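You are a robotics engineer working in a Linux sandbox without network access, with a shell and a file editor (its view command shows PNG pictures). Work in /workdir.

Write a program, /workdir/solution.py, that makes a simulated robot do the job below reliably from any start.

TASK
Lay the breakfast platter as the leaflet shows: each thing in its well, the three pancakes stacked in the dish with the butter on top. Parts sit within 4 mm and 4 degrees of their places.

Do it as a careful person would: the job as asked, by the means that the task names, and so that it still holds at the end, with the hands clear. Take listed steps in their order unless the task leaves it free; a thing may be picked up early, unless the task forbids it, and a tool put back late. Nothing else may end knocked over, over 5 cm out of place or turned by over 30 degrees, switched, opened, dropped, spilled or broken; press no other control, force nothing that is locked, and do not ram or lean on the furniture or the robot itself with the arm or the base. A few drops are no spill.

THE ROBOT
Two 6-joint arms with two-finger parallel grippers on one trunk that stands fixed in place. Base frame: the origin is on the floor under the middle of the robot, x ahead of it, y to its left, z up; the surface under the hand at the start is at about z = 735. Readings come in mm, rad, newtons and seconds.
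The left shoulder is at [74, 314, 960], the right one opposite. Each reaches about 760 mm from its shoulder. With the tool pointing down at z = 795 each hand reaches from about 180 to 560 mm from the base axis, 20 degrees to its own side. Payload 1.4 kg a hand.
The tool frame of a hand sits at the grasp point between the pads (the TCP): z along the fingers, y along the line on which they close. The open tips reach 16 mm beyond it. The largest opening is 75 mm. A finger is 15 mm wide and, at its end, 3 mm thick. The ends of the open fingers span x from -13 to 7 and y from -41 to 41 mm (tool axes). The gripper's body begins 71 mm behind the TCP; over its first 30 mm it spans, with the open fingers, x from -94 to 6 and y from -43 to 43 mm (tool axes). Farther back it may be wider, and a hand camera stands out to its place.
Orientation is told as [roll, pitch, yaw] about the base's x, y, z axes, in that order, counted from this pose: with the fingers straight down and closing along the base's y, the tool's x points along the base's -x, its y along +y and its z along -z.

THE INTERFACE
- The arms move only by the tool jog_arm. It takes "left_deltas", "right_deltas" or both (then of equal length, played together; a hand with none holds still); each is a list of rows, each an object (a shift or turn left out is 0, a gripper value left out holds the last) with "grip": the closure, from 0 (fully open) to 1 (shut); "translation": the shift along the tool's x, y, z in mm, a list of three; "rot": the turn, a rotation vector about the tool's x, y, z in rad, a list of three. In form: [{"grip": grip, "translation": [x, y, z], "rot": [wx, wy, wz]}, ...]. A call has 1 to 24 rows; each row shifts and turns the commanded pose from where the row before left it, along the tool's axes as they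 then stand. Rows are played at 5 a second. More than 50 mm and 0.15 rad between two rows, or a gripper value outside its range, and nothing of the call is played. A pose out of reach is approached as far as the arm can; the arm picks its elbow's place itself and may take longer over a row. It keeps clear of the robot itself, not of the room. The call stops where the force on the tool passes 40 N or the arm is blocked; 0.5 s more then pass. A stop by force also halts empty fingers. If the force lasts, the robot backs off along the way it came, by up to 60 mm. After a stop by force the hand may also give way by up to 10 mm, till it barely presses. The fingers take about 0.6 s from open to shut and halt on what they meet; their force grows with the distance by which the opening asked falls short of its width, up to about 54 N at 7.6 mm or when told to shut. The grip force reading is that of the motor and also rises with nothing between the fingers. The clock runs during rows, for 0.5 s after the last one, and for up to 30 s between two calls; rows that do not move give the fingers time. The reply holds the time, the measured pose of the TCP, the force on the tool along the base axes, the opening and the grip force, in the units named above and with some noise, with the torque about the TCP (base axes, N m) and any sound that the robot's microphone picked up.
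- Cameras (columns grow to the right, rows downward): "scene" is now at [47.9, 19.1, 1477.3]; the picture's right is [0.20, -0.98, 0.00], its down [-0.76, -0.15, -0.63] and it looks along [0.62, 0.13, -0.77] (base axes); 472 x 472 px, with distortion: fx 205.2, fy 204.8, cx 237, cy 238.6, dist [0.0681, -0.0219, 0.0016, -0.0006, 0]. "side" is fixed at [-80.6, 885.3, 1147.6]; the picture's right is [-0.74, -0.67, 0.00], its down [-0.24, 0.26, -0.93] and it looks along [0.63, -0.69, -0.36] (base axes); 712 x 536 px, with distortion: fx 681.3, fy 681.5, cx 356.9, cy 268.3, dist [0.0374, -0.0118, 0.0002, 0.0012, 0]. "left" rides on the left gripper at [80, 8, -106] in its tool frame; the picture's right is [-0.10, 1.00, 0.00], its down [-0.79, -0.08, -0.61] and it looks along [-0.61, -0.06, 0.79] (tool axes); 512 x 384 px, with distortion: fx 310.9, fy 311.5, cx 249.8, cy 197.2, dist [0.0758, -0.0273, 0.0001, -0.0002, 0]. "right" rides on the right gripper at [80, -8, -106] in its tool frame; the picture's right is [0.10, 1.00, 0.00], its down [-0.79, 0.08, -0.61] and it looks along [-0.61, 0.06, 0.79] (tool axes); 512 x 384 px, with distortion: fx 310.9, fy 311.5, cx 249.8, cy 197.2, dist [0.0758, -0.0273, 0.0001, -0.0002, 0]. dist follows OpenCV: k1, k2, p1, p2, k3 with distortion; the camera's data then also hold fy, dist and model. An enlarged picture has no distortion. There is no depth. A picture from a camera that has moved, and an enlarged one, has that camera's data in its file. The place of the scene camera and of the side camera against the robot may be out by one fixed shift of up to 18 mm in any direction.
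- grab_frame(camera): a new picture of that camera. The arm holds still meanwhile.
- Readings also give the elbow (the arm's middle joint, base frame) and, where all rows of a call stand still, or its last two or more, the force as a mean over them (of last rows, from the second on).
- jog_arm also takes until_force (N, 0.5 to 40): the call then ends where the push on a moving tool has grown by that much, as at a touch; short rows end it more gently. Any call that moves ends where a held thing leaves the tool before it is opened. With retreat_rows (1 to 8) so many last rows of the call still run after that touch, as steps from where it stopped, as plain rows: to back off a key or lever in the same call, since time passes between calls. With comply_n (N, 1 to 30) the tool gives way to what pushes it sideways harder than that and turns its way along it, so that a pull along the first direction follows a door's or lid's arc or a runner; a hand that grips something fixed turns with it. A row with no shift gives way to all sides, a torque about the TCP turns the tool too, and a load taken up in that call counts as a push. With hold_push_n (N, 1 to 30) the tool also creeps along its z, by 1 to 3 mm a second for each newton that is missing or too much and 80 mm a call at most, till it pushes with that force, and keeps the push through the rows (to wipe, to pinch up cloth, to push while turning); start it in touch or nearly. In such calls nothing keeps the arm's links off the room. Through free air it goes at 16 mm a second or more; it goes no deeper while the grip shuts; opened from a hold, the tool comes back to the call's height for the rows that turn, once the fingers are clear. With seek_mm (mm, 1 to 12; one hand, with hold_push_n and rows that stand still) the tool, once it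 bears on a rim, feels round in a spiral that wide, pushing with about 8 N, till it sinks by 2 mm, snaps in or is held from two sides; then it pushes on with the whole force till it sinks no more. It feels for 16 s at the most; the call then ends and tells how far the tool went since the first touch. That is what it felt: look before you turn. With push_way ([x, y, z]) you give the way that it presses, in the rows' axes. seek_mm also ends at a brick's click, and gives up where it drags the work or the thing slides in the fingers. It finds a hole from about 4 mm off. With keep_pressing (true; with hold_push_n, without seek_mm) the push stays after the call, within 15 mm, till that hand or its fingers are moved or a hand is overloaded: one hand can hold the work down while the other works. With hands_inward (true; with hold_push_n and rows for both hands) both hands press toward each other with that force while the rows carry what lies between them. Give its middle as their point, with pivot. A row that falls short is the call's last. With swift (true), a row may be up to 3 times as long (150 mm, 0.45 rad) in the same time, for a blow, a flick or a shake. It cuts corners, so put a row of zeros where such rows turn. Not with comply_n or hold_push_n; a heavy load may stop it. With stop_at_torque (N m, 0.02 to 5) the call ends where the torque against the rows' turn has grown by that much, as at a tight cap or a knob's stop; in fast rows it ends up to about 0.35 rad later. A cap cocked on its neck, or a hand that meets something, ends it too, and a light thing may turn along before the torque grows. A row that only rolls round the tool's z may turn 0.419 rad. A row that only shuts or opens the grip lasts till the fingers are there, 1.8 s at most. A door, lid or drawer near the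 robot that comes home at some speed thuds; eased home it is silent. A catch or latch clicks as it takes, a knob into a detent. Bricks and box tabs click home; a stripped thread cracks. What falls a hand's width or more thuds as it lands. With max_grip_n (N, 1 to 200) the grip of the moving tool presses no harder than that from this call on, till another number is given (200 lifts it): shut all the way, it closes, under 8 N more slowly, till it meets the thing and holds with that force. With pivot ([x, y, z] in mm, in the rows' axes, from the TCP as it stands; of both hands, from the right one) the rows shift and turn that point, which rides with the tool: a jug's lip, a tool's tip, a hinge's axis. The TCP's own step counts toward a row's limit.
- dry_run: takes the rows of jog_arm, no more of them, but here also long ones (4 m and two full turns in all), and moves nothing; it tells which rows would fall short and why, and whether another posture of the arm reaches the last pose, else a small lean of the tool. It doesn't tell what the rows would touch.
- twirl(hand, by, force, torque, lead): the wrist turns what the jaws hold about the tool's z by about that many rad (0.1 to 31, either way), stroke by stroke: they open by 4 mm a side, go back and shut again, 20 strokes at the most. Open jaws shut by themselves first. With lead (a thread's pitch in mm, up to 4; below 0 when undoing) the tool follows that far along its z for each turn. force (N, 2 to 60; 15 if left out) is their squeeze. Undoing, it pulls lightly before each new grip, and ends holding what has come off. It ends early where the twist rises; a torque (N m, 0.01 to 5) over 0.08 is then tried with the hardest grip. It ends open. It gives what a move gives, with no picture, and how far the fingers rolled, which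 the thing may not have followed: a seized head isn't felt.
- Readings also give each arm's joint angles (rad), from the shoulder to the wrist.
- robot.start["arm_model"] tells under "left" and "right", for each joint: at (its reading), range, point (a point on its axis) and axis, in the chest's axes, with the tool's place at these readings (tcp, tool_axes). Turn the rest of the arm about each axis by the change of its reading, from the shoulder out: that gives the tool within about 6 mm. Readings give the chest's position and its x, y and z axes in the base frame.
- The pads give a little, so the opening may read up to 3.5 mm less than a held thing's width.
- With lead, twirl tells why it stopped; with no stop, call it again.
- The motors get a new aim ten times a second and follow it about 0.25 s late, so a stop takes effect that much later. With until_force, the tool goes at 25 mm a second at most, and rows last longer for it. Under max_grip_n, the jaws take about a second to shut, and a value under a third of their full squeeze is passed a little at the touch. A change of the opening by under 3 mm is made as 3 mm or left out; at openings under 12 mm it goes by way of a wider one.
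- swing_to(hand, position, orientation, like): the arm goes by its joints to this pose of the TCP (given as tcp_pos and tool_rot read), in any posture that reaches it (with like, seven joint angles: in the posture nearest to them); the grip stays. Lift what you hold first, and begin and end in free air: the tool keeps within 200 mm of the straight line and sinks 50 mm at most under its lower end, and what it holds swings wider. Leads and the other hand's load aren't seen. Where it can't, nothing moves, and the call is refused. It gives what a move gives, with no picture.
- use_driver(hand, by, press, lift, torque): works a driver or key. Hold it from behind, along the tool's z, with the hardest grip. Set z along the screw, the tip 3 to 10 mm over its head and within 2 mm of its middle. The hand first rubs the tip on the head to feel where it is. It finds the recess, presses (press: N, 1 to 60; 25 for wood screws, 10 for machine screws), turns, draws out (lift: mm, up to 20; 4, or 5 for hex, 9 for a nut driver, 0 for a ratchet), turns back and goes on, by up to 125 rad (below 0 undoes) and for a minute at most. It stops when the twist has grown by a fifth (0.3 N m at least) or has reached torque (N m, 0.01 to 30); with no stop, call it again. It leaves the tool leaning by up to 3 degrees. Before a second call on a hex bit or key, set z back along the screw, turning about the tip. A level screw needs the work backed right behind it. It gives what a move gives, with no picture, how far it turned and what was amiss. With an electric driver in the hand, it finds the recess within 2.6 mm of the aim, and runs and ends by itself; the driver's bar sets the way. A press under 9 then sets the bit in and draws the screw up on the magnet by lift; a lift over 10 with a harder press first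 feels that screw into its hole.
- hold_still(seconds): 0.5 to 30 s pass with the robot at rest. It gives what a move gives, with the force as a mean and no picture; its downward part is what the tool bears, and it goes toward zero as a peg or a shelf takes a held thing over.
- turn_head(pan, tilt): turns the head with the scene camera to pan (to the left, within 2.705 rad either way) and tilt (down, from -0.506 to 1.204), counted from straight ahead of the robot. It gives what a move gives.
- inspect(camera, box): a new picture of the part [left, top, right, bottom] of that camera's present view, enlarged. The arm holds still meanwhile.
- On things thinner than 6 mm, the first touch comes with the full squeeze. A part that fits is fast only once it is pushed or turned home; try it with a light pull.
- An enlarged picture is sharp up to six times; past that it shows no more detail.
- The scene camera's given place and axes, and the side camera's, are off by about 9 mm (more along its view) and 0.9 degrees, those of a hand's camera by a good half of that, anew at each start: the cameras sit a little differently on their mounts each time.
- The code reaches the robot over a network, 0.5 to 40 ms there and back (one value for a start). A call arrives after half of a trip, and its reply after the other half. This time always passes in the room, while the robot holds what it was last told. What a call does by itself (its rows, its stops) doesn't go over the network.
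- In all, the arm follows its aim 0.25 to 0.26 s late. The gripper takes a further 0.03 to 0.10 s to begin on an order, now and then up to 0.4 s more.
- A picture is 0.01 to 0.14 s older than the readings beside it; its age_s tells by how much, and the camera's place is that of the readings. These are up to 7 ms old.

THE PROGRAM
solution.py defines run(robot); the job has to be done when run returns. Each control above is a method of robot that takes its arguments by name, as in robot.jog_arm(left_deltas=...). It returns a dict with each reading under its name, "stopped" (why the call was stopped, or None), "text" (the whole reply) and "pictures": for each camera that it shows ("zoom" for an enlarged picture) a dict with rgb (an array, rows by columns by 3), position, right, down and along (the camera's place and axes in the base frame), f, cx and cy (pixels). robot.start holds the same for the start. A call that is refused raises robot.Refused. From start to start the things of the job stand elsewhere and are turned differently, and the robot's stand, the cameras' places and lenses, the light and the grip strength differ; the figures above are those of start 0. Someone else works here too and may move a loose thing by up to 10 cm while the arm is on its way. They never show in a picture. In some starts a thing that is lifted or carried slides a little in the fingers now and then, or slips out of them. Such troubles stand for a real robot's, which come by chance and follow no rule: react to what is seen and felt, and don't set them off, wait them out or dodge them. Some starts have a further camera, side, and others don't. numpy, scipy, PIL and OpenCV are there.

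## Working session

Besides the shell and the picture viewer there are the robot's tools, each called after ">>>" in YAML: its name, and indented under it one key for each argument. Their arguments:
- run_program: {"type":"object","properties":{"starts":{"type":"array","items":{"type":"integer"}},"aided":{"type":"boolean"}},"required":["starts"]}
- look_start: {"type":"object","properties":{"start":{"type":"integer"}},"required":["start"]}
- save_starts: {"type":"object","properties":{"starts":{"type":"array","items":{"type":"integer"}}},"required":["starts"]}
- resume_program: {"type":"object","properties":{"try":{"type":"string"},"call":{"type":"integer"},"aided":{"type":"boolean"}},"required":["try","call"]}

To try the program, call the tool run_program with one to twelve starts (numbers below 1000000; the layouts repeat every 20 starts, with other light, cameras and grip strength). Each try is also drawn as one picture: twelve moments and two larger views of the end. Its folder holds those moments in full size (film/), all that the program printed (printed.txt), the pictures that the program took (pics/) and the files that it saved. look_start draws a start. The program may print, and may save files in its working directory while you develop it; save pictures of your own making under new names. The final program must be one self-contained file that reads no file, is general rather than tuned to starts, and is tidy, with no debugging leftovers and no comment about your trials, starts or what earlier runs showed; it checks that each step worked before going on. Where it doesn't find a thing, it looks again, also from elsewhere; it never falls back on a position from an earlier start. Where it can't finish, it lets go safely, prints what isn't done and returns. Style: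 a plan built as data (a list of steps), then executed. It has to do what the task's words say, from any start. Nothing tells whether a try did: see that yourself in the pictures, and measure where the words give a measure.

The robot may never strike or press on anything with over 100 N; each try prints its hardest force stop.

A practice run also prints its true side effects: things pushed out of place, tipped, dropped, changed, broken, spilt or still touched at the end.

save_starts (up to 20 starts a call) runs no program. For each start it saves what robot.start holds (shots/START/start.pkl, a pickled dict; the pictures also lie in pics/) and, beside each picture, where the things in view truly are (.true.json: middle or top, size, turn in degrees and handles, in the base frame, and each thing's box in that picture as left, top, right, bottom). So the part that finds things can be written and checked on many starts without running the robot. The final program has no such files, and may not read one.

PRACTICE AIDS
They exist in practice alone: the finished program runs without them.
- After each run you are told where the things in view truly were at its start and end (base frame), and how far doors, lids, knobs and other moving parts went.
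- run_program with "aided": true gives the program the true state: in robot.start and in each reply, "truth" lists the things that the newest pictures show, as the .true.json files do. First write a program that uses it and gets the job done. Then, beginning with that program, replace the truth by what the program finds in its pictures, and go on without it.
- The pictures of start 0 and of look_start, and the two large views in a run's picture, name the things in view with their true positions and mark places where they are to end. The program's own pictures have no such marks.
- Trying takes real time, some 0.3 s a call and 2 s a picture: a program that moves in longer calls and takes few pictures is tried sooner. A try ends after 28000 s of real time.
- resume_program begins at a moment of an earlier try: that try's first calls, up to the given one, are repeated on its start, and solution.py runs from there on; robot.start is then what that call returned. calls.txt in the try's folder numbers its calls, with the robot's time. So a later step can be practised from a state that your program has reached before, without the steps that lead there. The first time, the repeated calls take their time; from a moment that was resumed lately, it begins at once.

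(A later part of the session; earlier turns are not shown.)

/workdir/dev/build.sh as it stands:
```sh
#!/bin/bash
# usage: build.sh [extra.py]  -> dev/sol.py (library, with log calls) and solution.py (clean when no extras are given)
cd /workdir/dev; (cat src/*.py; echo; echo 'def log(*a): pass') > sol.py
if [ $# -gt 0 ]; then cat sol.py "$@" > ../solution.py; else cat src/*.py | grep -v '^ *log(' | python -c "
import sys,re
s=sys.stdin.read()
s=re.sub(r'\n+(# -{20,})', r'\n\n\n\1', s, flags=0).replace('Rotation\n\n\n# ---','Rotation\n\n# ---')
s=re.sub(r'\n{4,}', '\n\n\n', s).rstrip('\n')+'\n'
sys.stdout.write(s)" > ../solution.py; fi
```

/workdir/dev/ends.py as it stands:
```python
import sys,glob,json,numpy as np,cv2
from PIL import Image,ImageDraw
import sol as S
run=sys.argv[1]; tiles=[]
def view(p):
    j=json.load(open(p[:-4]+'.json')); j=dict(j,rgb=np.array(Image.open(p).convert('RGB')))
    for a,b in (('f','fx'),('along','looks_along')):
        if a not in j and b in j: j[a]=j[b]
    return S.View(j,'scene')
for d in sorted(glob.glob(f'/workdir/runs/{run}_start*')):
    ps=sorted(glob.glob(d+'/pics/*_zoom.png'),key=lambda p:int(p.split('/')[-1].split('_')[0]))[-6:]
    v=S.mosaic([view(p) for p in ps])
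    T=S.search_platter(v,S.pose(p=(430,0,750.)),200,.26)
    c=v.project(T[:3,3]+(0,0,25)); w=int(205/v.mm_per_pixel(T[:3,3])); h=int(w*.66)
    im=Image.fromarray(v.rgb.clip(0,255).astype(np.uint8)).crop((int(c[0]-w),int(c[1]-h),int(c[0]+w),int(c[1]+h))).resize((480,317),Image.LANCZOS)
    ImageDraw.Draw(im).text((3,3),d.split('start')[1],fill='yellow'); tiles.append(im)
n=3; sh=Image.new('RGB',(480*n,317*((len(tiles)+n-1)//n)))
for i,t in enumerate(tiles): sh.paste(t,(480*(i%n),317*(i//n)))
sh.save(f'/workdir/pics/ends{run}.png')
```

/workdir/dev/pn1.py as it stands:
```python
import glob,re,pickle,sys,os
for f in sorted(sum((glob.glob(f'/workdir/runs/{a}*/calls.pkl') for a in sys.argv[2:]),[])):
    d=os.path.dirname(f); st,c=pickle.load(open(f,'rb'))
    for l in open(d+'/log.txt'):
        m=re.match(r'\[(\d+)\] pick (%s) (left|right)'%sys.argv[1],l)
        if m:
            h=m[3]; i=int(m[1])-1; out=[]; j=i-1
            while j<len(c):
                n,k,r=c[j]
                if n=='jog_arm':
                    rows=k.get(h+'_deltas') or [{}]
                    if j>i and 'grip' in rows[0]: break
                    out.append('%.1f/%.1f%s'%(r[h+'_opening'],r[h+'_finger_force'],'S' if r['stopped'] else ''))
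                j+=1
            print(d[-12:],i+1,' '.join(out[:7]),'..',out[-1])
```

```bash
cd /workdir/dev; sed -i 's/j=i-1$/j=i-2/' pn1.py; python pn1.py pancake 064; python pn1.py butter 064; grep -h "pinch" ../runs/064*/log.txt
```

```text
064_start182 133 74.8/0.0 48.9/3.2S 49.1/3.4 49.1/3.7 49.1/3.2 49.1/3.6 49.1/3.5 .. 49.1/2.9
064_start182 160 75.1/0.0 50.5/2.6S 50.5/2.1 50.5/2.1 50.5/2.4 50.5/2.8 50.5/3.0 .. 50.5/2.7
064_start182 193 72.6/0.1 50.0/2.5S 50.0/2.8 50.0/2.7 50.0/2.4 50.0/2.7 50.0/3.1 .. 50.0/3.2
064_start186 104 74.5/0.0 48.4/3.5S 48.4/3.8 48.6/4.1 48.4/3.5 48.6/4.2 48.4/4.0 .. 48.6/4.5
064_start186 139 74.5/0.1 49.0/2.7S 49.1/3.6 49.1/3.4 49.1/3.5 49.1/3.9 49.1/3.6 .. 49.1/3.3
064_start186 166 75.1/0.0 50.4/2.1S 50.4/2.4 50.4/2.6 50.4/3.1 50.4/3.0 50.4/2.5 .. 50.4/2.0
064_start193 117 75.0/0.0 48.4/3.0S 48.4/3.0 48.4/2.7 48.4/2.8 48.4/3.0 48.4/3.3 .. 48.5/3.1
064_start193 148 60.0/0.0 48.7/1.6S 48.7/1.9 48.7/1.3 48.7/1.3 48.7/1.9 48.7/2.1 .. 48.7/2.6
064_start193 176 74.7/0.0 49.7/1.3S 49.7/2.2 49.7/2.5 49.7/2.7 49.7/2.6 49.7/2.2 .. 49.7/2.5
064_start182 223 44.8/0.1 20.8/4.7 20.8/5.2 20.8/5.0 20.8/4.7 20.8/4.3 20.8/4.5 .. 20.8/4.8
064_start186 194 45.4/0.2 21.1/3.4 21.1/3.4 21.1/3.4 21.1/3.0 21.1/3.0 21.1/3.3 .. 21.1/3.6
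064_start193 210 44.7/0.0 20.7/4.9 20.7/5.4 20.7/5.0 20.7/5.0 20.7/5.2 20.7/5.2 .. 20.7/4.6
[133] pinch 50.50 49.10 3.40
[160] pinch 50.50 50.50 2.10
[193] pinch 50.50 50.00 2.80
[223] pinch 21.20 20.80 5.20
[104] pinch 50.50 48.40 3.80
[139] pinch 50.50 49.10 3.60
[166] pinch 50.50 50.40 2.40
[194] pinch 21.20 21.10 3.40
[117] pinch 50.50 48.40 3.00
[145] pinch 50.50 50.90 1.10
[148] pinch 50.50 48.70 1.90
[176] pinch 50.50 49.70 2.20
[210] pinch 21.20 20.70 5.40
```

```bash
cd /workdir/dev; bash build.sh; awk 'length>130' ../solution.py; grep -n "log(\|practice\|pickle\|open(" ../solution.py; python -m pyflakes ../solution.py 2>&1 | head; wc ../solution.py; cp ../solution.py clean065.py; cp -r src src065
```

```text
311:        self.tone = np.log(cv2.GaussianBlur(self.rgb.astype(np.float32), (0, 0), .7) + 10) @ TONE_AXES
python3.13: No module named pyflakes
  2489  17062 132613 ../solution.py
```

>>> run_program:
  starts: [200,201,202,203,204,205,206]

```text
start 200: the program ran to its end; ended at 1593 s after 716 calls; force stops 0; side effects: none; picture: runs/065_start200/film.png
truly, at the start (base frame, mm): breakfast platter middle [465.0, 125.0, 742.0], turned -90.0 degrees; blue pancake dish middle [618.0, 548.0, 755.0], turned -99.0 degrees; mini pancake middle [324.0, 535.0, 755.0], turned -53.0 degrees; mini pancake middle [404.0, 396.0, 755.0], turned 53.0 degrees; mini pancake middle [305.0, 440.0, 755.0], turned -10.0 degrees; butter cube middle [603.0, 435.0, 750.0], turned 167.0 degrees; white egg cup middle [497.0, 367.0, 762.0], turned 127.0 degrees; boiled egg middle [613.0, 311.0, 755.0], turned 69.0 degrees; blue coffee cup middle [596.0, -161.0, 772.0], turned 1.0 degrees; corked syrup cruet middle [678.0, -249.0, 756.0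], turned 97.0 degrees; white jam pot middle [515.0, -293.0, 763.0], turned -92.0 degrees; jam pot lid middle [369.0, -317.0, 756.0], turned -123.0 degrees; rolled red napkin middle [391.0, -112.0, 759.0], turned -92.0 degrees; dessert fork middle [388.0, -172.0, 751.0], turned -90.0 degrees; egg spoon middle [386.0, -227.0, 751.0], turned -94.0 degrees; wooden crank knob middle [560.0, -490.0, 753.0], turned -90.0 degrees
truly, at the end (base frame, mm): breakfast platter middle [465.0, 125.0, 742.0], turned -90.0 degrees; blue pancake dish middle [425.0, 125.0, 758.0], turned -94.0 degrees; mini pancake middle [425.0, 125.0, 811.0], turned -39.0 degrees; mini pancake middle [425.0, 126.0, 763.0], turned 62.0 degrees; mini pancake middle [426.0, 125.0, 787.0], turned 116.0 degrees; butter cube middle [425.0, 126.0, 830.0], turned 90.0 degrees; white egg cup middle [526.0, -10.0, 764.0], turned 103.0 degrees; boiled egg middle [526.0, -10.0, 800.0], turned 102.0 degrees; blue coffee cup middle [402.0, -26.0, 774.0], turned -91.0 degrees; corked syrup cruet middle [539.0, 82.0, 790.0], turned 81.0 degrees; white jam pot middle [538.0, 165.0, 765.0], turned 15.0 degrees; jam pot lid middle [537.0, 165.0, 792.0], turned -14.0 degrees; rolled red napkin middle [444.0, 271.0, 761.0], turned -90.0 degrees; dessert fork middle [435.0, 218.0, 753.0], turned -90.0 degrees; egg spoon middle [437.0, 37.0, 753.0], turned -90.0 degrees; green prep board middle [445.0, 453.0, 746.0], turned -90.0 degrees
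pot: the right arm stopped: stopped in row 24 (right hand): the held thing left the tool; the commanded pose is now the measured one
lid: the left arm stopped: stopped in row 6 (left hand): the held thing left the tool; the commanded pose is now the measured one
The platter is laid.

start 201: the program ran to its end; ended at 1083 s after 512 calls; force stops 0; side effects: none; picture: runs/065_start201/film.png
truly, at the start (base frame, mm): breakfast platter middle [415.0, 25.0, 742.0], turned -90.0 degrees; blue pancake dish middle [497.0, 385.0, 756.0], turned -48.0 degrees; mini pancake middle [347.0, 433.0, 755.0], turned -93.0 degrees; mini pancake middle [336.0, 341.0, 755.0], turned -23.0 degrees; mini pancake middle [261.0, 487.0, 754.0], turned -85.0 degrees; butter cube middle [246.0, 271.0, 750.0], turned 105.0 degrees; white egg cup middle [431.0, 250.0, 762.0], turned 62.0 degrees; boiled egg middle [340.0, 221.0, 763.0], turned 46.0 degrees; blue coffee cup middle [515.0, -236.0, 772.0], turned -122.0 degrees; corked syrup cruet middle [390.0, -387.0, 788.0], turned 31.0 degrees; white jam pot middle [547.0, -414.0, 763.0], turned -60.0 degrees; jam pot lid middle [322.0, -392.0, 756.0], turned 85.0 degrees; rolled red napkin middle [341.0, -206.0, 759.0], turned -92.0 degrees; dessert fork middle [339.0, -266.0, 751.0], turned -90.0 degrees; egg spoon middle [337.0, -322.0, 751.0], turned -94.0 degrees; green prep board middle [400.0, -296.0, 739.0], turned -92.0 degrees
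truly, at the end (base frame, mm): breakfast platter middle [415.0, 25.0, 742.0], turned -90.0 degrees; blue pancake dish middle [374.0, 25.0, 758.0], turned -48.0 degrees; mini pancake middle [374.0, 25.0, 787.0], turned -87.0 degrees; mini pancake middle [375.0, 26.0, 763.0], turned -28.0 degrees; mini pancake middle [374.0, 23.0, 811.0], turned 50.0 degrees; butter cube middle [375.0, 24.0, 830.0], turned 90.0 degrees; white egg cup middle [477.0, -109.0, 764.0], turned 8.0 degrees; boiled egg middle [477.0, -109.0, 801.0], turned 119.0 degrees; blue coffee cup middle [352.0, -126.0, 774.0], turned -90.0 degrees; corked syrup cruet middle [488.0, -18.0, 790.0], turned 69.0 degrees; white jam pot middle [488.0, 65.0, 765.0], turned 52.0 degrees; jam pot lid middle [488.0, 64.0, 792.0], turned -166.0 degrees; rolled red napkin middle [394.0, 169.0, 761.0], turned -90.0 degrees; dessert fork middle [387.0, 117.0, 753.0], turned -90.0 degrees; egg spoon middle [385.0, -64.0, 753.0], turned -90.0 degrees; green prep board middle [381.0, 357.0, 746.0], turned -93.0 degrees
The platter is laid.

start 202: the program ran to its end; ended at 1530 s after 687 calls; force stops 0; side effects: none; picture: runs/065_start202/film.png
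truly, at the start (base frame, mm): breakfast platter middle [413.0, 66.0, 742.0], turned -90.0 degrees; blue pancake dish middle [489.0, 510.0, 756.0], turned 67.0 degrees; mini pancake middle [357.0, 477.0, 755.0], turned -90.0 degrees; mini pancake middle [350.0, 385.0, 755.0], turned -20.0 degrees; mini pancake middle [261.0, 503.0, 755.0], turned 27.0 degrees; butter cube middle [270.0, 368.0, 750.0], turned -80.0 degrees; white egg cup middle [458.0, 344.0, 762.0], turned -178.0 degrees; boiled egg middle [580.0, 197.0, 755.0], turned -79.0 degrees; blue coffee cup middle [511.0, -196.0, 772.0], turned 175.0 degrees; corked syrup cruet middle [469.0, -281.0, 788.0], turned -21.0 degrees; white jam pot middle [542.0, -358.0, 763.0], turned 86.0 degrees; jam pot lid middle [304.0, -361.0, 756.0], turned -66.0 degrees; rolled red napkin middle [297.0, -175.0, 759.0], turned -94.0 degrees; dessert fork middle [327.0, -227.0, 751.0], turned -88.0 degrees; egg spoon middle [327.0, -283.0, 751.0], turned -92.0 degrees; green prep board middle [395.0, 403.0, 746.0], turned -90.0 degrees
truly, at the end (base frame, mm): breakfast platter middle [413.0, 66.0, 742.0], turned -90.0 degrees; blue pancake dish middle [373.0, 67.0, 758.0], turned 59.0 degrees; mini pancake middle [373.0, 66.0, 787.0], turned 25.0 degrees; mini pancake middle [373.0, 67.0, 763.0], turned -15.0 degrees; mini pancake middle [373.0, 67.0, 811.0], turned 19.0 degrees; butter cube middle [373.0, 68.0, 830.0], turned -91.0 degrees; white egg cup middle [474.0, -69.0, 764.0], turned 174.0 degrees; boiled egg middle [474.0, -69.0, 801.0], turned 165.0 degrees; blue coffee cup middle [351.0, -85.0, 774.0], turned -89.0 degrees; corked syrup cruet middle [486.0, 25.0, 790.0], turned 134.0 degrees; white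 jam pot middle [487.0, 106.0, 765.0], turned -172.0 degrees; jam pot lid middle [486.0, 106.0, 792.0], turned 37.0 degrees; rolled red napkin middle [391.0, 213.0, 762.0], turned -89.0 degrees; dessert fork middle [383.0, 159.0, 753.0], turned -90.0 degrees; egg spoon middle [386.0, -22.0, 753.0], turned -90.0 degrees; green prep board middle [395.0, 403.0, 746.0], turned -90.0 degrees
fork: the fingers did not close on the fork as expected
The platter is laid.

start 203: the program ran to its end; ended at 1352 s after 635 calls; force stops 0; side effects: none; picture: runs/065_start203/film.png
truly, at the start (base frame, mm): breakfast platter middle [465.0, 75.0, 742.0], turned -90.0 degrees; blue pancake dish middle [562.0, 459.0, 756.0], turned 156.0 degrees; mini pancake middle [409.0, 492.0, 755.0], turned 91.0 degrees; mini pancake middle [380.0, 339.0, 755.0], turned 163.0 degrees; mini pancake middle [301.0, 503.0, 755.0], turned 152.0 degrees; butter cube middle [270.0, 347.0, 747.0], turned -100.0 degrees; white egg cup middle [501.0, 301.0, 762.0], turned -13.0 degrees; boiled egg middle [296.0, 266.0, 755.0], turned -94.0 degrees; blue coffee cup middle [557.0, -186.0, 772.0], turned -117.0 degrees; corked syrup cruet middle [499.0, -284.0, 788.0], turned -177.0 degrees; white jam pot middle [591.0, -350.0, 763.0], turned -43.0 degrees; jam pot lid middle [363.0, -361.0, 756.0], turned 126.0 degrees; rolled red napkin middle [381.0, -170.0, 759.0], turned -87.0 degrees; dessert fork middle [384.0, -230.0, 751.0], turned -85.0 degrees; egg spoon middle [386.0, -286.0, 751.0], turned -89.0 degrees; green prep board middle [445.0, 403.0, 746.0], turned -90.0 degrees
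truly, at the end (base frame, mm): breakfast platter middle [465.0, 75.0, 742.0], turned -90.0 degrees; blue pancake dish middle [424.0, 74.0, 758.0], turned 52.0 degrees; mini pancake middle [424.0, 74.0, 787.0], turned -126.0 degrees; mini pancake middle [423.0, 74.0, 763.0], turned 166.0 degrees; mini pancake middle [425.0, 74.0, 811.0], turned 163.0 degrees; butter cube middle [424.0, 73.0, 830.0], turned 0.0 degrees; white egg cup middle [527.0, -60.0, 764.0], turned -33.0 degrees; boiled egg middle [527.0, -60.0, 801.0], turned 49.0 degrees; blue coffee cup middle [402.0, -76.0, 774.0], turned -91.0 degrees; corked syrup cruet middle [538.0, 32.0, 790.0], turned -167.0 degrees; white jam pot middle [538.0, 115.0, 765.0], turned -64.0 degrees; jam pot lid middle [537.0, 115.0, 792.0], turned -142.0 degrees; rolled red napkin middle [444.0, 221.0, 762.0], turned -90.0 degrees; dessert fork middle [437.0, 167.0, 753.0], turned -89.0 degrees; egg spoon middle [435.0, -14.0, 753.0], turned -91.0 degrees; green prep board middle [445.0, 403.0, 746.0], turned -90.0 degrees
The platter is laid.

start 204: the program ran to its end; ended at 1300 s after 604 calls; force stops 0; side effects: none; picture: runs/065_start204/film.png
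truly, at the start (base frame, mm): breakfast platter middle [365.0, 75.0, 742.0], turned -90.0 degrees; blue pancake dish middle [433.0, 445.0, 756.0], turned -90.0 degrees; mini pancake middle [311.0, 506.0, 755.0], turned 139.0 degrees; mini pancake middle [300.0, 385.0, 755.0], turned -20.0 degrees; mini pancake middle [198.0, 413.0, 755.0], turned -3.0 degrees; butter cube middle [195.0, 308.0, 750.0], turned -170.0 degrees; white egg cup middle [380.0, 305.0, 762.0], turned -102.0 degrees; boiled egg middle [299.0, 272.0, 767.0], turned 45.0 degrees; blue coffee cup middle [454.0, -164.0, 772.0], turned -21.0 degrees; corked syrup cruet middle [580.0, -318.0, 756.0], turned -79.0 degrees; white jam pot middle [404.0, -386.0, 761.0], turned -141.0 degrees; jam pot lid middle [309.0, -307.0, 756.0], turned 40.0 degrees; rolled red napkin middle [306.0, -175.0, 759.0], turned -98.0 degrees; dessert fork middle [274.0, -234.0, 751.0], turned -85.0 degrees; egg spoon middle [211.0, -399.0, 751.0], turned 176.0 degrees; green prep board middle [338.0, -259.0, 739.0], turned -87.0 degrees
truly, at the end (base frame, mm): breakfast platter middle [365.0, 75.0, 742.0], turned -90.0 degrees; blue pancake dish middle [324.0, 76.0, 758.0], turned -64.0 degrees; mini pancake middle [325.0, 75.0, 811.0], turned 138.0 degrees; mini pancake middle [323.0, 76.0, 763.0], turned 111.0 degrees; mini pancake middle [323.0, 75.0, 787.0], turned 29.0 degrees; butter cube middle [325.0, 75.0, 830.0], turned 180.0 degrees; white egg cup middle [426.0, -61.0, 764.0], turned -15.0 degrees; boiled egg middle [426.0, -60.0, 801.0], turned 157.0 degrees; blue coffee cup middle [302.0, -75.0, 774.0], turned -90.0 degrees; corked syrup cruet middle [438.0, 33.0, 790.0], turned -152.0 degrees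; white jam pot middle [438.0, 115.0, 765.0], turned 8.0 degrees; jam pot lid middle [438.0, 114.0, 792.0], turned 155.0 degrees; rolled red napkin middle [343.0, 221.0, 762.0], turned -90.0 degrees; dessert fork middle [337.0, 167.0, 753.0], turned -90.0 degrees; egg spoon middle [336.0, -14.0, 753.0], turned -90.0 degrees; green prep board middle [345.0, 403.0, 746.0], turned -90.0 degrees
butter: no way to move the butter
The platter is laid.

start 205: the program ran to its end; ended at 1455 s after 691 calls; force stops 0; side effects: none; picture: runs/065_start205/film.png
truly, at the start (base frame, mm): breakfast platter middle [515.0, 25.0, 742.0], turned -90.0 degrees; blue pancake dish middle [644.0, 439.0, 756.0], turned -55.0 degrees; mini pancake middle [345.0, 310.0, 755.0], turned -172.0 degrees; mini pancake middle [567.0, 245.0, 755.0], turned -91.0 degrees; mini pancake middle [381.0, 440.0, 755.0], turned -166.0 degrees; butter cube middle [321.0, 398.0, 747.0], turned 91.0 degrees; white egg cup middle [484.0, 250.0, 762.0], turned 180.0 degrees; boiled egg middle [375.0, 215.0, 762.0], turned -36.0 degrees; blue coffee cup middle [615.0, -246.0, 772.0], turned -157.0 degrees; corked syrup cruet middle [718.0, -431.0, 756.0], turned 91.0 degrees; white jam pot middle [551.0, -341.0, 763.0], turned -140.0 degrees; jam pot lid middle [447.0, -412.0, 756.0], turned -11.0 degrees; rolled red napkin middle [425.0, -213.0, 759.0], turned -89.0 degrees; dessert fork middle [456.0, -270.0, 751.0], turned 78.0 degrees; egg spoon middle [340.0, -364.0, 751.0], turned 173.0 degrees; green prep board middle [495.0, 353.0, 746.0], turned -90.0 degrees
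truly, at the end (base frame, mm): breakfast platter middle [515.0, 25.0, 742.0], turned -90.0 degrees; blue pancake dish middle [475.0, 25.0, 758.0], turned -144.0 degrees; mini pancake middle [474.0, 25.0, 787.0], turned -61.0 degrees; mini pancake middle [476.0, 25.0, 763.0], turned 95.0 degrees; mini pancake middle [475.0, 25.0, 811.0], turned -57.0 degrees; butter cube middle [474.0, 25.0, 830.0], turned -180.0 degrees; white egg cup middle [577.0, -111.0, 764.0], turned -85.0 degrees; boiled egg middle [577.0, -111.0, 801.0], turned -18.0 degrees; blue coffee cup middle [451.0, -126.0, 774.0], turned -91.0 degrees; corked syrup cruet middle [588.0, -17.0, 790.0], turned 56.0 degrees; white jam pot middle [588.0, 66.0, 765.0], turned -104.0 degrees; jam pot lid middle [587.0, 66.0, 792.0], turned -38.0 degrees; rolled red napkin middle [493.0, 170.0, 761.0], turned -90.0 degrees; dessert fork middle [485.0, 119.0, 753.0], turned -90.0 degrees; egg spoon middle [485.0, -63.0, 753.0], turned -90.0 degrees; green prep board middle [495.0, 353.0, 746.0], turned -90.0 degrees
egg cup: the egg cup is not where it was
cruet: the fingers did not get down around the cruet
The platter is laid.

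start 206: the program ran to its end; ended at 1291 s after 618 calls; force stops 0; side effects: none; picture: runs/065_start206/film.png
truly, at the start (base frame, mm): breakfast platter middle [465.0, -25.0, 742.0], turned -90.0 degrees; blue pancake dish middle [601.0, 408.0, 756.0], turned 72.0 degrees; mini pancake middle [414.0, 379.0, 755.0], turned -93.0 degrees; mini pancake middle [400.0, 246.0, 755.0], turned 88.0 degrees; mini pancake middle [295.0, 219.0, 755.0], turned 85.0 degrees; butter cube middle [485.0, 366.0, 750.0], turned 164.0 degrees; white egg cup middle [476.0, 217.0, 762.0], turned -93.0 degrees; boiled egg middle [562.0, 219.0, 774.0], turned -93.0 degrees; blue coffee cup middle [600.0, -291.0, 772.0], turned 16.0 degrees; corked syrup cruet middle [567.0, -373.0, 788.0], turned -90.0 degrees; white jam pot middle [546.0, -450.0, 763.0], turned 120.0 degrees; jam pot lid middle [393.0, -454.0, 756.0], turned -25.0 degrees; rolled red napkin middle [399.0, -242.0, 759.0], turned 92.0 degrees; dessert fork middle [429.0, -299.0, 751.0], turned 87.0 degrees; egg spoon middle [383.0, -381.0, 751.0], turned -92.0 degrees; green prep board middle [445.0, -353.0, 739.0], turned -90.0 degrees
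truly, at the end (base frame, mm): breakfast platter middle [465.0, -25.0, 742.0], turned -90.0 degrees; blue pancake dish middle [424.0, -25.0, 758.0], turned -20.0 degrees; mini pancake middle [426.0, -24.0, 811.0], turned -104.0 degrees; mini pancake middle [425.0, -26.0, 763.0], turned -151.0 degrees; mini pancake middle [425.0, -25.0, 787.0], turned -124.0 degrees; butter cube middle [425.0, -25.0, 830.0], turned 90.0 degrees; white egg cup middle [527.0, -161.0, 764.0], turned -36.0 degrees; boiled egg middle [527.0, -161.0, 801.0], turned 168.0 degrees; blue coffee cup middle [401.0, -174.0, 774.0], turned -91.0 degrees; corked syrup cruet middle [538.0, -67.0, 790.0], turned -116.0 degrees; white jam pot middle [538.0, 15.0, 765.0], turned -141.0 degrees; jam pot lid middle [537.0, 15.0, 792.0], turned 112.0 degrees; rolled red napkin middle [446.0, 120.0, 762.0], turned 90.0 degrees; dessert fork middle [438.0, 67.0, 753.0], turned -91.0 degrees; egg spoon middle [436.0, -113.0, 753.0], turned -91.0 degrees; green prep board middle [445.0, -353.0, 739.0], turned -90.0 degrees
napkin: the right arm stopped: stopped in row 7 (right hand): the held thing left the tool; the commanded pose is now the measured one
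The platter is laid.
```

```bash
cd /workdir/dev; ls ../runs/065_start200; python ends.py 065; head -30 judge.py
```

```text
calls.txt
film
film.png
pics
printed.txt
solution.py
"""python judge.py 019  -> true final errors for each start of a run (aided only) and troubles"""
import sys,glob,pickle,numpy as np,re
W={'blue pancake dish':(-40,0,758.5),'butter cube':(-40,0,830.4),'white egg cup':(62,-135,764),'boiled egg':(62,-135,800.5),'blue coffee cup':(-62,-150,774.4),'corked syrup cruet':(74,-42,790),'white jam pot':(74,40,765),'jam pot lid':(74,40,792.2),'rolled red napkin':(-20,146,761.3),'dessert fork':(-28,93,753),'egg spoon':(-28,-88,753)}
def errors(truth):
    P=[t for t in truth if t['name']=='breakfast platter'][0]; a=np.radians(P['yaw']+90); R=np.array([[np.cos(a),np.sin(a)],[-np.sin(a),np.cos(a)]])
    out=[]; pk=iter((763,787,811))
    for t in sorted(truth,key=lambda t:t['centre'][2]):
        n=t['name']
        if n=='mini pancake': w=(-40,0,next(pk,0))
        elif n in W: w=W[n]
        else: continue
        d=np.r_[R@(np.array(t['centre'][:2])-P['centre'][:2]),t['centre'][2]]-w
        y=t['yaw']-P['yaw']; per={'butter cube':90,'rolled red napkin':180,'dessert fork':360,'egg spoon':360,'blue coffee cup':360}.get(n)
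        y=(y+per/2)%per-per/2 if per else 0
        out.append((n.split()[-1] if 'egg cup' not in n else 'eggcup',d,y,t['tilt']))
    return out
if __name__=='__main__':
  for d in sorted(glob.glob(f'/workdir/runs/{sys.argv[1].replace("_","_start")}*')):
    try: start,calls=pickle.load(open(d+'/calls.pkl','rb'))
    except Exception as e: print(d,e); continue
    tr={}
    for n,k,r in calls:
        ts=r.get('truth') or []
        if ts:
            for nm in {t['name'] for t in ts}: tr[nm]=[t for t in ts if t['name']==nm]
    if not tr: continue
    e=errors(sum(tr.values(),[]))
    bad=[x for x in e if np.linalg.norm(x[1])>4 or abs(x[2])>4 or (x[3]>4 and x[0]!='napkin' and not (x[0]=='pancake' and x[3]>176))]
    print(d.split('/')[-1],len(calls),'OK' if not bad and len(e)==14 else 'BAD',' '.join('%s %.1f%s%s'%(n,np.linalg.norm(v),'/y%d'%y if y else '','/t%d'%t if t else '') for n,v,y,t in e))
```

View /workdir/pics/ends065.png

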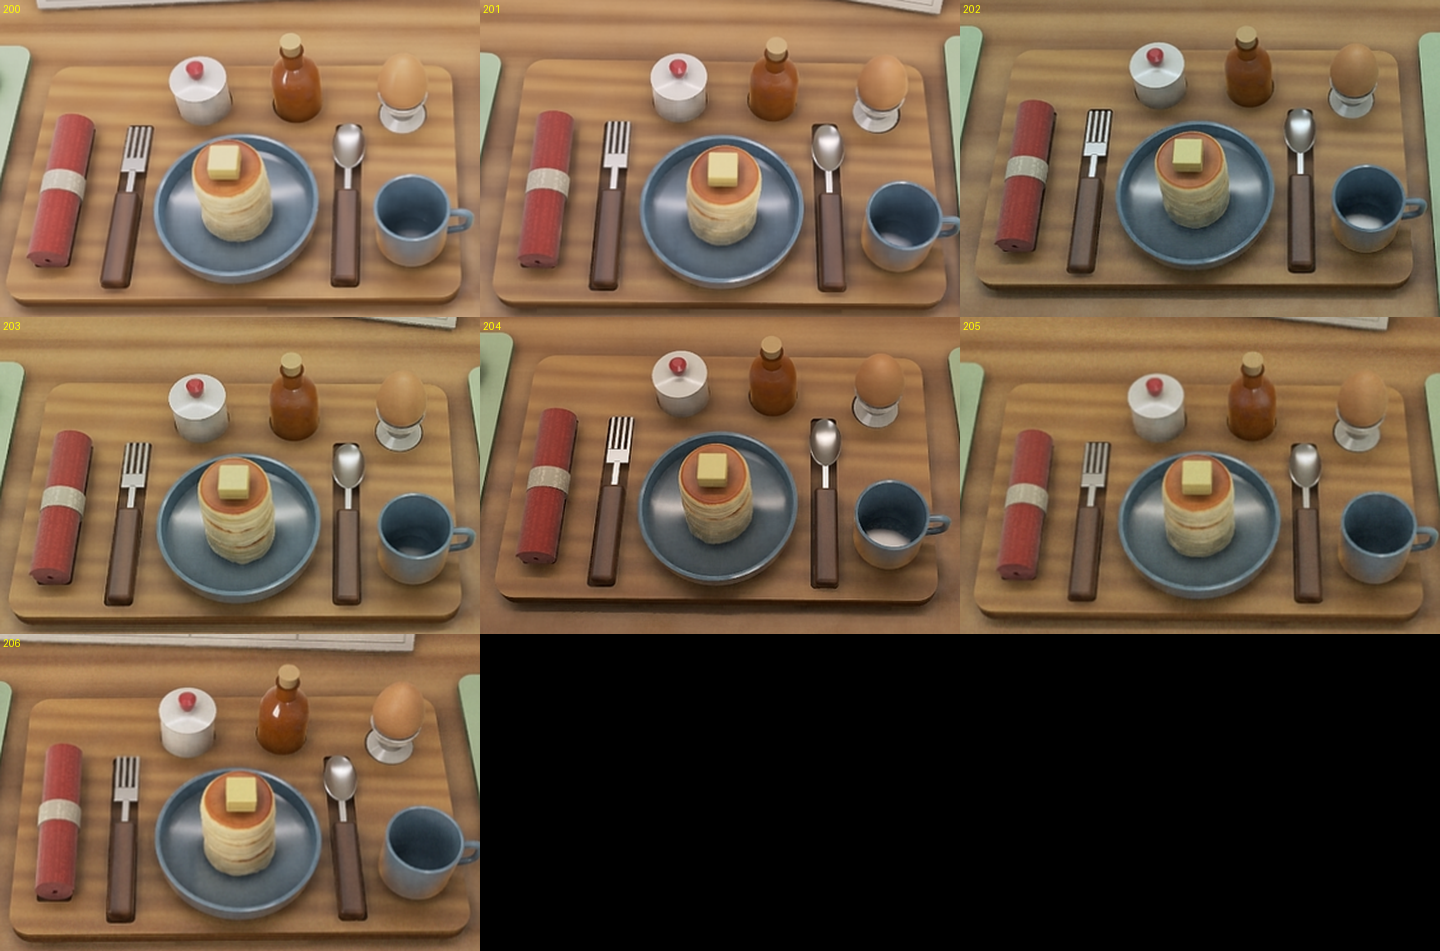

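>>> run_program:
  starts: [207,208,209,210,211,212,213]

```text
start 207: the program ran to its end; ended at 1529 s after 735 calls; force stops 0; side effects: none; picture: runs/066_start207/film.png
truly, at the start (base frame, mm): breakfast platter middle [365.0, 75.0, 742.0], turned -90.0 degrees; blue pancake dish middle [459.0, 502.0, 756.0], turned 63.0 degrees; mini pancake middle [316.0, 481.0, 755.0], turned -90.0 degrees; mini pancake middle [317.0, 357.0, 755.0], turned 16.0 degrees; mini pancake middle [225.0, 447.0, 755.0], turned 175.0 degrees; butter cube middle [183.0, 286.0, 747.0], turned -173.0 degrees; white egg cup middle [387.0, 323.0, 762.0], turned -90.0 degrees; boiled egg middle [486.0, 265.0, 758.0], turned 165.0 degrees; blue coffee cup middle [472.0, -213.0, 772.0], turned -85.0 degrees; corked syrup cruet middle [446.0, -371.0, 788.0], turned 130.0 degrees; white jam pot middle [410.0, -297.0, 763.0], turned -180.0 degrees; jam pot lid middle [342.0, -377.0, 755.0], turned -116.0 degrees; rolled red napkin middle [344.0, -157.0, 759.0], turned 76.0 degrees; dessert fork middle [291.0, -221.0, 751.0], turned -91.0 degrees; egg spoon middle [238.0, -319.0, 751.0], turned 24.0 degrees; wooden crank knob middle [460.0, -540.0, 753.0], turned -90.0 degrees
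truly, at the end (base frame, mm): breakfast platter middle [365.0, 75.0, 742.0], turned -90.0 degrees; blue pancake dish middle [325.0, 75.0, 758.0], turned 74.0 degrees; mini pancake middle [325.0, 76.0, 811.0], turned -103.0 degrees; mini pancake middle [325.0, 74.0, 763.0], turned 13.0 degrees; mini pancake middle [324.0, 76.0, 787.0], turned 165.0 degrees; butter cube middle [325.0, 76.0, 830.0], turned -90.0 degrees; white egg cup middle [426.0, -59.0, 764.0], turned -135.0 degrees; boiled egg middle [427.0, -59.0, 801.0], turned -110.0 degrees; blue coffee cup middle [302.0, -76.0, 774.0], turned -90.0 degrees; corked syrup cruet middle [438.0, 32.0, 790.0], turned 23.0 degrees; white jam pot middle [438.0, 114.0, 765.0], turned -79.0 degrees; jam pot lid middle [438.0, 114.0, 792.0], turned 19.0 degrees; rolled red napkin middle [343.0, 222.0, 761.0], turned 90.0 degrees; dessert fork middle [335.0, 169.0, 753.0], turned -90.0 degrees; egg spoon middle [338.0, -12.0, 753.0], turned -90.0 degrees; green prep board middle [354.0, 407.0, 746.0], turned -90.0 degrees
The platter is laid.

start 208: the program ran to its end; ended at 1637 s after 809 calls; force stops 0; side effects: none; picture: runs/066_start208/film.png
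truly, at the start (base frame, mm): breakfast platter middle [465.0, 75.0, 742.0], turned -90.0 degrees; blue pancake dish middle [587.0, 493.0, 756.0], turned 103.0 degrees; mini pancake middle [417.0, 500.0, 755.0], turned 46.0 degrees; mini pancake middle [400.0, 385.0, 755.0], turned -20.0 degrees; mini pancake middle [305.0, 407.0, 755.0], turned 155.0 degrees; butter cube middle [271.0, 310.0, 747.0], turned 1.0 degrees; white egg cup middle [437.0, 307.0, 762.0], turned -130.0 degrees; boiled egg middle [327.0, 244.0, 762.0], turned -114.0 degrees; blue coffee cup middle [573.0, -162.0, 772.0], turned -85.0 degrees; corked syrup cruet middle [569.0, -308.0, 788.0], turned -5.0 degrees; white jam pot middle [503.0, -383.0, 760.0], turned -145.0 degrees; jam pot lid middle [391.0, -376.0, 754.0], turned -164.0 degrees; rolled red napkin middle [371.0, -158.0, 759.0], turned -92.0 degrees; dessert fork middle [369.0, -218.0, 751.0], turned -90.0 degrees; egg spoon middle [367.0, -274.0, 751.0], turned -94.0 degrees; wooden crank knob middle [560.0, -540.0, 753.0], turned -90.0 degrees
truly, at the end (base frame, mm): breakfast platter middle [465.0, 75.0, 742.0], turned -90.0 degrees; blue pancake dish middle [424.0, 76.0, 758.0], turned -60.0 degrees; mini pancake middle [426.0, 75.0, 811.0], turned 74.0 degrees; mini pancake middle [425.0, 75.0, 763.0], turned 98.0 degrees; mini pancake middle [425.0, 74.0, 787.0], turned 141.0 degrees; butter cube middle [425.0, 76.0, 830.0], turned 91.0 degrees; white egg cup middle [527.0, -61.0, 764.0], turned 120.0 degrees; boiled egg middle [527.0, -61.0, 800.0], turned -89.0 degrees; blue coffee cup middle [403.0, -76.0, 774.0], turned -90.0 degrees; corked syrup cruet middle [538.0, 33.0, 790.0], turned -60.0 degrees;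 white jam pot middle [538.0, 114.0, 765.0], turned -83.0 degrees; jam pot lid middle [538.0, 115.0, 792.0], turned -18.0 degrees; rolled red napkin middle [441.0, 222.0, 764.0], turned -94.0 degrees; dessert fork middle [436.0, 169.0, 753.0], turned -90.0 degrees; egg spoon middle [438.0, -13.0, 753.0], turned -90.0 degrees; green prep board middle [445.0, 403.0, 746.0], turned -90.0 degrees
napkin: the left arm stopped: stopped in row 9 (left hand): the held thing left the tool; the commanded pose is now the measured one
fork: the left arm stopped: stopped in row 6 (left hand): the held thing left the tool; the commanded pose is now the measured one
The platter is laid.

start 209: the program ran to its end; ended at 1201 s after 561 calls; force stops 0; side effects: none; picture: runs/066_start209/film.png
truly, at the start (base frame, mm): breakfast platter middle [406.0, -32.0, 742.0], turned -91.0 degrees; blue pancake dish middle [480.0, 434.0, 755.0], turned -152.0 degrees; mini pancake middle [351.0, 377.0, 755.0], turned -89.0 degrees; mini pancake middle [345.0, 231.0, 755.0], turned 123.0 degrees; mini pancake middle [263.0, 362.0, 755.0], turned 51.0 degrees; butter cube middle [251.0, 203.0, 750.0], turned -27.0 degrees; white egg cup middle [535.0, 195.0, 762.0], turned -97.0 degrees; boiled egg middle [436.0, 276.0, 770.0], turned -176.0 degrees; blue coffee cup middle [511.0, -291.0, 772.0], turned -121.0 degrees; corked syrup cruet middle [626.0, -416.0, 756.0], turned -89.0 degrees; white jam pot middle [488.0, -394.0, 763.0], turned 174.0 degrees; jam pot lid middle [399.0, -456.0, 756.0], turned 157.0 degrees; rolled red napkin middle [336.0, -263.0, 759.0], turned -91.0 degrees; dessert fork middle [335.0, -323.0, 751.0], turned -89.0 degrees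; egg spoon middle [334.0, -379.0, 751.0], turned -93.0 degrees; green prep board middle [397.0, -352.0, 739.0], turned -91.0 degrees
truly, at the end (base frame, mm): breakfast platter middle [405.0, -32.0, 742.0], turned -91.0 degrees; blue pancake dish middle [365.0, -32.0, 758.0], turned 83.0 degrees; mini pancake middle [365.0, -32.0, 811.0], turned -48.0 degrees; mini pancake middle [366.0, -33.0, 763.0], turned 143.0 degrees; mini pancake middle [365.0, -32.0, 787.0], turned 110.0 degrees; butter cube middle [364.0, -33.0, 830.0], turned -90.0 degrees; white egg cup middle [466.0, -167.0, 764.0], turned -38.0 degrees; boiled egg middle [466.0, -167.0, 801.0], turned -173.0 degrees; blue coffee cup middle [341.0, -183.0, 774.0], turned -90.0 degrees; corked syrup cruet middle [478.0, -74.0, 790.0], turned 115.0 degrees; white jam pot middle [479.0, 6.0, 765.0], turned -94.0 degrees; jam pot lid middle [479.0, 5.0, 792.0], turned 0.0 degrees; rolled red napkin middle [385.0, 113.0, 761.0], turned -90.0 degrees; dessert fork middle [378.0, 60.0, 753.0], turned -90.0 degrees; egg spoon middle [375.0, -120.0, 753.0], turned -91.0 degrees; green prep board middle [397.0, -352.0, 739.0], turned -91.0 degrees
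The platter is laid.

start 210: the program ran to its end; ended at 1306 s after 611 calls; force stops 0; side effects: none; picture: runs/066_start210/film.png
truly, at the start (base frame, mm): breakfast platter middle [365.0, -25.0, 742.0], turned -90.0 degrees; blue pancake dish middle [488.0, 358.0, 756.0], turned 127.0 degrees; mini pancake middle [315.0, 382.0, 755.0], turned -92.0 degrees; mini pancake middle [313.0, 261.0, 755.0], turned 85.0 degrees; mini pancake middle [215.0, 347.0, 755.0], turned -34.0 degrees; butter cube middle [211.0, 257.0, 750.0], turned -27.0 degrees; white egg cup middle [380.0, 222.0, 762.0], turned -92.0 degrees; boiled egg middle [436.0, 192.0, 770.0], turned -1.0 degrees; blue coffee cup middle [481.0, -297.0, 772.0], turned 178.0 degrees; corked syrup cruet middle [470.0, -443.0, 788.0], turned -144.0 degrees; white jam pot middle [381.0, -488.0, 760.0], turned 6.0 degrees; jam pot lid middle [314.0, -438.0, 756.0], turned -94.0 degrees; rolled red napkin middle [290.0, -250.0, 759.0], turned 95.0 degrees; dessert fork middle [279.0, -322.0, 751.0], turned -92.0 degrees; egg spoon middle [186.0, -468.0, 751.0], turned -178.0 degrees; green prep board middle [351.0, 307.0, 746.0], turned -92.0 degrees
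truly, at the end (base frame, mm): breakfast platter middle [365.0, -25.0, 742.0], turned -90.0 degrees; blue pancake dish middle [324.0, -24.0, 758.0], turned 126.0 degrees; mini pancake middle [325.0, -26.0, 811.0], turned -91.0 degrees; mini pancake middle [324.0, -26.0, 763.0], turned 88.0 degrees; mini pancake middle [325.0, -26.0, 787.0], turned 29.0 degrees; butter cube middle [324.0, -25.0, 830.0], turned 90.0 degrees; white egg cup middle [426.0, -159.0, 764.0], turned -157.0 degrees; boiled egg middle [426.0, -159.0, 801.0], turned -77.0 degrees; blue coffee cup middle [302.0, -176.0, 774.0], turned -90.0 degrees; corked syrup cruet middle [438.0, -68.0, 790.0], turned -84.0 degrees; white jam pot middle [439.0, 14.0, 765.0], turned -124.0 degrees; jam pot lid middle [438.0, 13.0, 792.0], turned 106.0 degrees; rolled red napkin middle [345.0, 120.0, 762.0], turned 90.0 degrees; dessert fork middle [336.0, 67.0, 753.0], turned -91.0 degrees; egg spoon middle [336.0, -114.0, 753.0], turned -90.0 degrees; green prep board middle [339.0, -354.0, 739.0], turned -94.0 degrees
fork: the fork is not where it was
The platter is laid.

start 211: the program ran to its end; ended at 1271 s after 602 calls; force stops 0; side effects: none; picture: runs/066_start211/film.png
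truly, at the start (base frame, mm): breakfast platter middle [469.0, 118.0, 742.0], turned -88.0 degrees; blue pancake dish middle [666.0, 500.0, 756.0], turned -176.0 degrees; mini pancake middle [520.0, 566.0, 755.0], turned -50.0 degrees; mini pancake middle [460.0, 431.0, 755.0], turned -20.0 degrees; mini pancake middle [428.0, 576.0, 753.0], turned -137.0 degrees; butter cube middle [362.0, 545.0, 750.0], turned 29.0 degrees; white egg cup middle [438.0, 350.0, 762.0], turned 40.0 degrees; boiled egg middle [566.0, 384.0, 770.0], turned 139.0 degrees; blue coffee cup middle [616.0, -165.0, 772.0], turned 172.0 degrees; corked syrup cruet middle [643.0, -276.0, 788.0], turned 21.0 degrees; white jam pot middle [565.0, -315.0, 763.0], turned -75.0 degrees; jam pot lid middle [394.0, -317.0, 756.0], turned -85.0 degrees; rolled red napkin middle [428.0, -118.0, 759.0], turned -93.0 degrees; dessert fork middle [426.0, -178.0, 751.0], turned -91.0 degrees; egg spoon middle [423.0, -234.0, 751.0], turned -95.0 degrees; green prep board middle [486.0, -209.0, 739.0], turned -93.0 degrees
truly, at the end (base frame, mm): breakfast platter middle [469.0, 118.0, 742.0], turned -88.0 degrees; blue pancake dish middle [429.0, 117.0, 758.0], turned -175.0 degrees; mini pancake middle [428.0, 117.0, 811.0], turned -53.0 degrees; mini pancake middle [428.0, 118.0, 763.0], turned 116.0 degrees; mini pancake middle [428.0, 118.0, 787.0], turned 14.0 degrees; butter cube middle [429.0, 116.0, 830.0], turned 2.0 degrees; white egg cup middle [534.0, -14.0, 764.0], turned 16.0 degrees; boiled egg middle [533.0, -14.0, 801.0], turned 148.0 degrees; blue coffee cup middle [410.0, -34.0, 774.0], turned -88.0 degrees; corked syrup cruet middle [543.0, 78.0, 790.0], turned 5.0 degrees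; white jam pot middle [541.0, 161.0, 765.0], turned -97.0 degrees; jam pot lid middle [540.0, 161.0, 792.0], turned 73.0 degrees; rolled red napkin middle [444.0, 264.0, 761.0], turned -89.0 degrees; dessert fork middle [437.0, 212.0, 753.0], turned -88.0 degrees; egg spoon middle [441.0, 29.0, 753.0], turned -89.0 degrees; green prep board middle [505.0, 449.0, 746.0], turned -90.0 degrees
The platter is laid.

start 212: the program ran to its end; ended at 1204 s after 562 calls; force stops 0; side effects: none; picture: runs/066_start212/film.png
truly, at the start (base frame, mm): breakfast platter middle [365.0, -25.0, 742.0], turned -90.0 degrees; blue pancake dish middle [497.0, 368.0, 756.0], turned 121.0 degrees; mini pancake middle [314.0, 334.0, 755.0], turned -22.0 degrees; mini pancake middle [252.0, 203.0, 755.0], turned 92.0 degrees; mini pancake middle [216.0, 313.0, 755.0], turned -178.0 degrees; butter cube middle [232.0, 435.0, 747.0], turned 166.0 degrees; white egg cup middle [418.0, 232.0, 762.0], turned 173.0 degrees; boiled egg middle [494.0, 186.0, 770.0], turned 21.0 degrees; blue coffee cup middle [456.0, -288.0, 772.0], turned -120.0 degrees; corked syrup cruet middle [428.0, -468.0, 788.0], turned 140.0 degrees; white jam pot middle [241.0, -479.0, 762.0], turned 32.0 degrees; jam pot lid middle [319.0, -466.0, 756.0], turned 149.0 degrees; rolled red napkin middle [329.0, -270.0, 759.0], turned -92.0 degrees; dessert fork middle [281.0, -324.0, 751.0], turned -88.0 degrees; egg spoon middle [281.0, -380.0, 751.0], turned -92.0 degrees; green prep board middle [343.0, -352.0, 739.0], turned -90.0 degrees
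truly, at the end (base frame, mm): breakfast platter middle [365.0, -25.0, 742.0], turned -90.0 degrees; blue pancake dish middle [325.0, -24.0, 758.0], turned 17.0 degrees; mini pancake middle [325.0, -25.0, 811.0], turned -36.0 degrees; mini pancake middle [323.0, -25.0, 763.0], turned -153.0 degrees; mini pancake middle [325.0, -26.0, 787.0], turned -104.0 degrees; butter cube middle [325.0, -25.0, 830.0], turned 91.0 degrees; white egg cup middle [426.0, -160.0, 764.0], turned 96.0 degrees; boiled egg middle [426.0, -160.0, 801.0], turned 83.0 degrees; blue coffee cup middle [302.0, -176.0, 774.0], turned -89.0 degrees; corked syrup cruet middle [438.0, -68.0, 790.0], turned 111.0 degrees; white jam pot middle [438.0, 14.0, 765.0], turned 95.0 degrees; jam pot lid middle [438.0, 14.0, 792.0], turned -138.0 degrees; rolled red napkin middle [344.0, 120.0, 762.0], turned -90.0 degrees; dessert fork middle [336.0, 69.0, 753.0], turned -89.0 degrees; egg spoon middle [335.0, -114.0, 753.0], turned -90.0 degrees; pump collar middle [460.0, 564.0, 744.0], turned -90.0 degrees
The platter is laid.

start 213: the program ran to its end; ended at 1506 s after 717 calls; force stops 0; side effects: none; picture: runs/066_start213/film.png
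truly, at the start (base frame, mm): breakfast platter middle [515.0, 75.0, 742.0], turned -90.0 degrees; blue pancake dish middle [666.0, 456.0, 756.0], turned 16.0 degrees; mini pancake middle [483.0, 461.0, 755.0], turned -79.0 degrees; mini pancake middle [437.0, 305.0, 755.0], turned -103.0 degrees; mini pancake middle [392.0, 470.0, 755.0], turned 164.0 degrees; butter cube middle [463.0, 531.0, 747.0], turned -89.0 degrees; white egg cup middle [514.0, 365.0, 762.0], turned 17.0 degrees; boiled egg middle [652.0, 206.0, 754.0], turned 25.0 degrees; blue coffee cup middle [601.0, -186.0, 772.0], turned -117.0 degrees; corked syrup cruet middle [397.0, -347.0, 788.0], turned 85.0 degrees; white jam pot middle [671.0, -366.0, 760.0], turned -15.0 degrees; jam pot lid middle [494.0, -362.0, 756.0], turned 20.0 degrees; rolled red napkin middle [425.0, -170.0, 759.0], turned -87.0 degrees; dessert fork middle [428.0, -230.0, 751.0], turned -85.0 degrees; egg spoon middle [430.0, -286.0, 751.0], turned -89.0 degrees; green prep board middle [495.0, 403.0, 746.0], turned -90.0 degrees
truly, at the end (base frame, mm): breakfast platter middle [515.0, 75.0, 742.0], turned -90.0 degrees; blue pancake dish middle [475.0, 74.0, 758.0], turned 14.0 degrees; mini pancake middle [476.0, 76.0, 787.0], turned 55.0 degrees; mini pancake middle [475.0, 73.0, 763.0], turned -95.0 degrees; mini pancake middle [476.0, 77.0, 811.0], turned -160.0 degrees; butter cube middle [476.0, 76.0, 830.0], turned 90.0 degrees; white egg cup middle [576.0, -59.0, 764.0], turned 65.0 degrees; boiled egg middle [576.0, -59.0, 800.0], turned 5.0 degrees; blue coffee cup middle [452.0, -76.0, 774.0], turned -90.0 degrees; corked syrup cruet middle [588.0, 33.0, 790.0], turned 49.0 degrees; white jam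 pot middle [588.0, 115.0, 765.0], turned -27.0 degrees; jam pot lid middle [587.0, 115.0, 792.0], turned 19.0 degrees; rolled red napkin middle [494.0, 221.0, 761.0], turned -90.0 degrees; dessert fork middle [485.0, 169.0, 753.0], turned -90.0 degrees; egg spoon middle [485.0, -14.0, 753.0], turned -90.0 degrees; green prep board middle [495.0, 403.0, 746.0], turned -90.0 degrees
The platter is laid.
```

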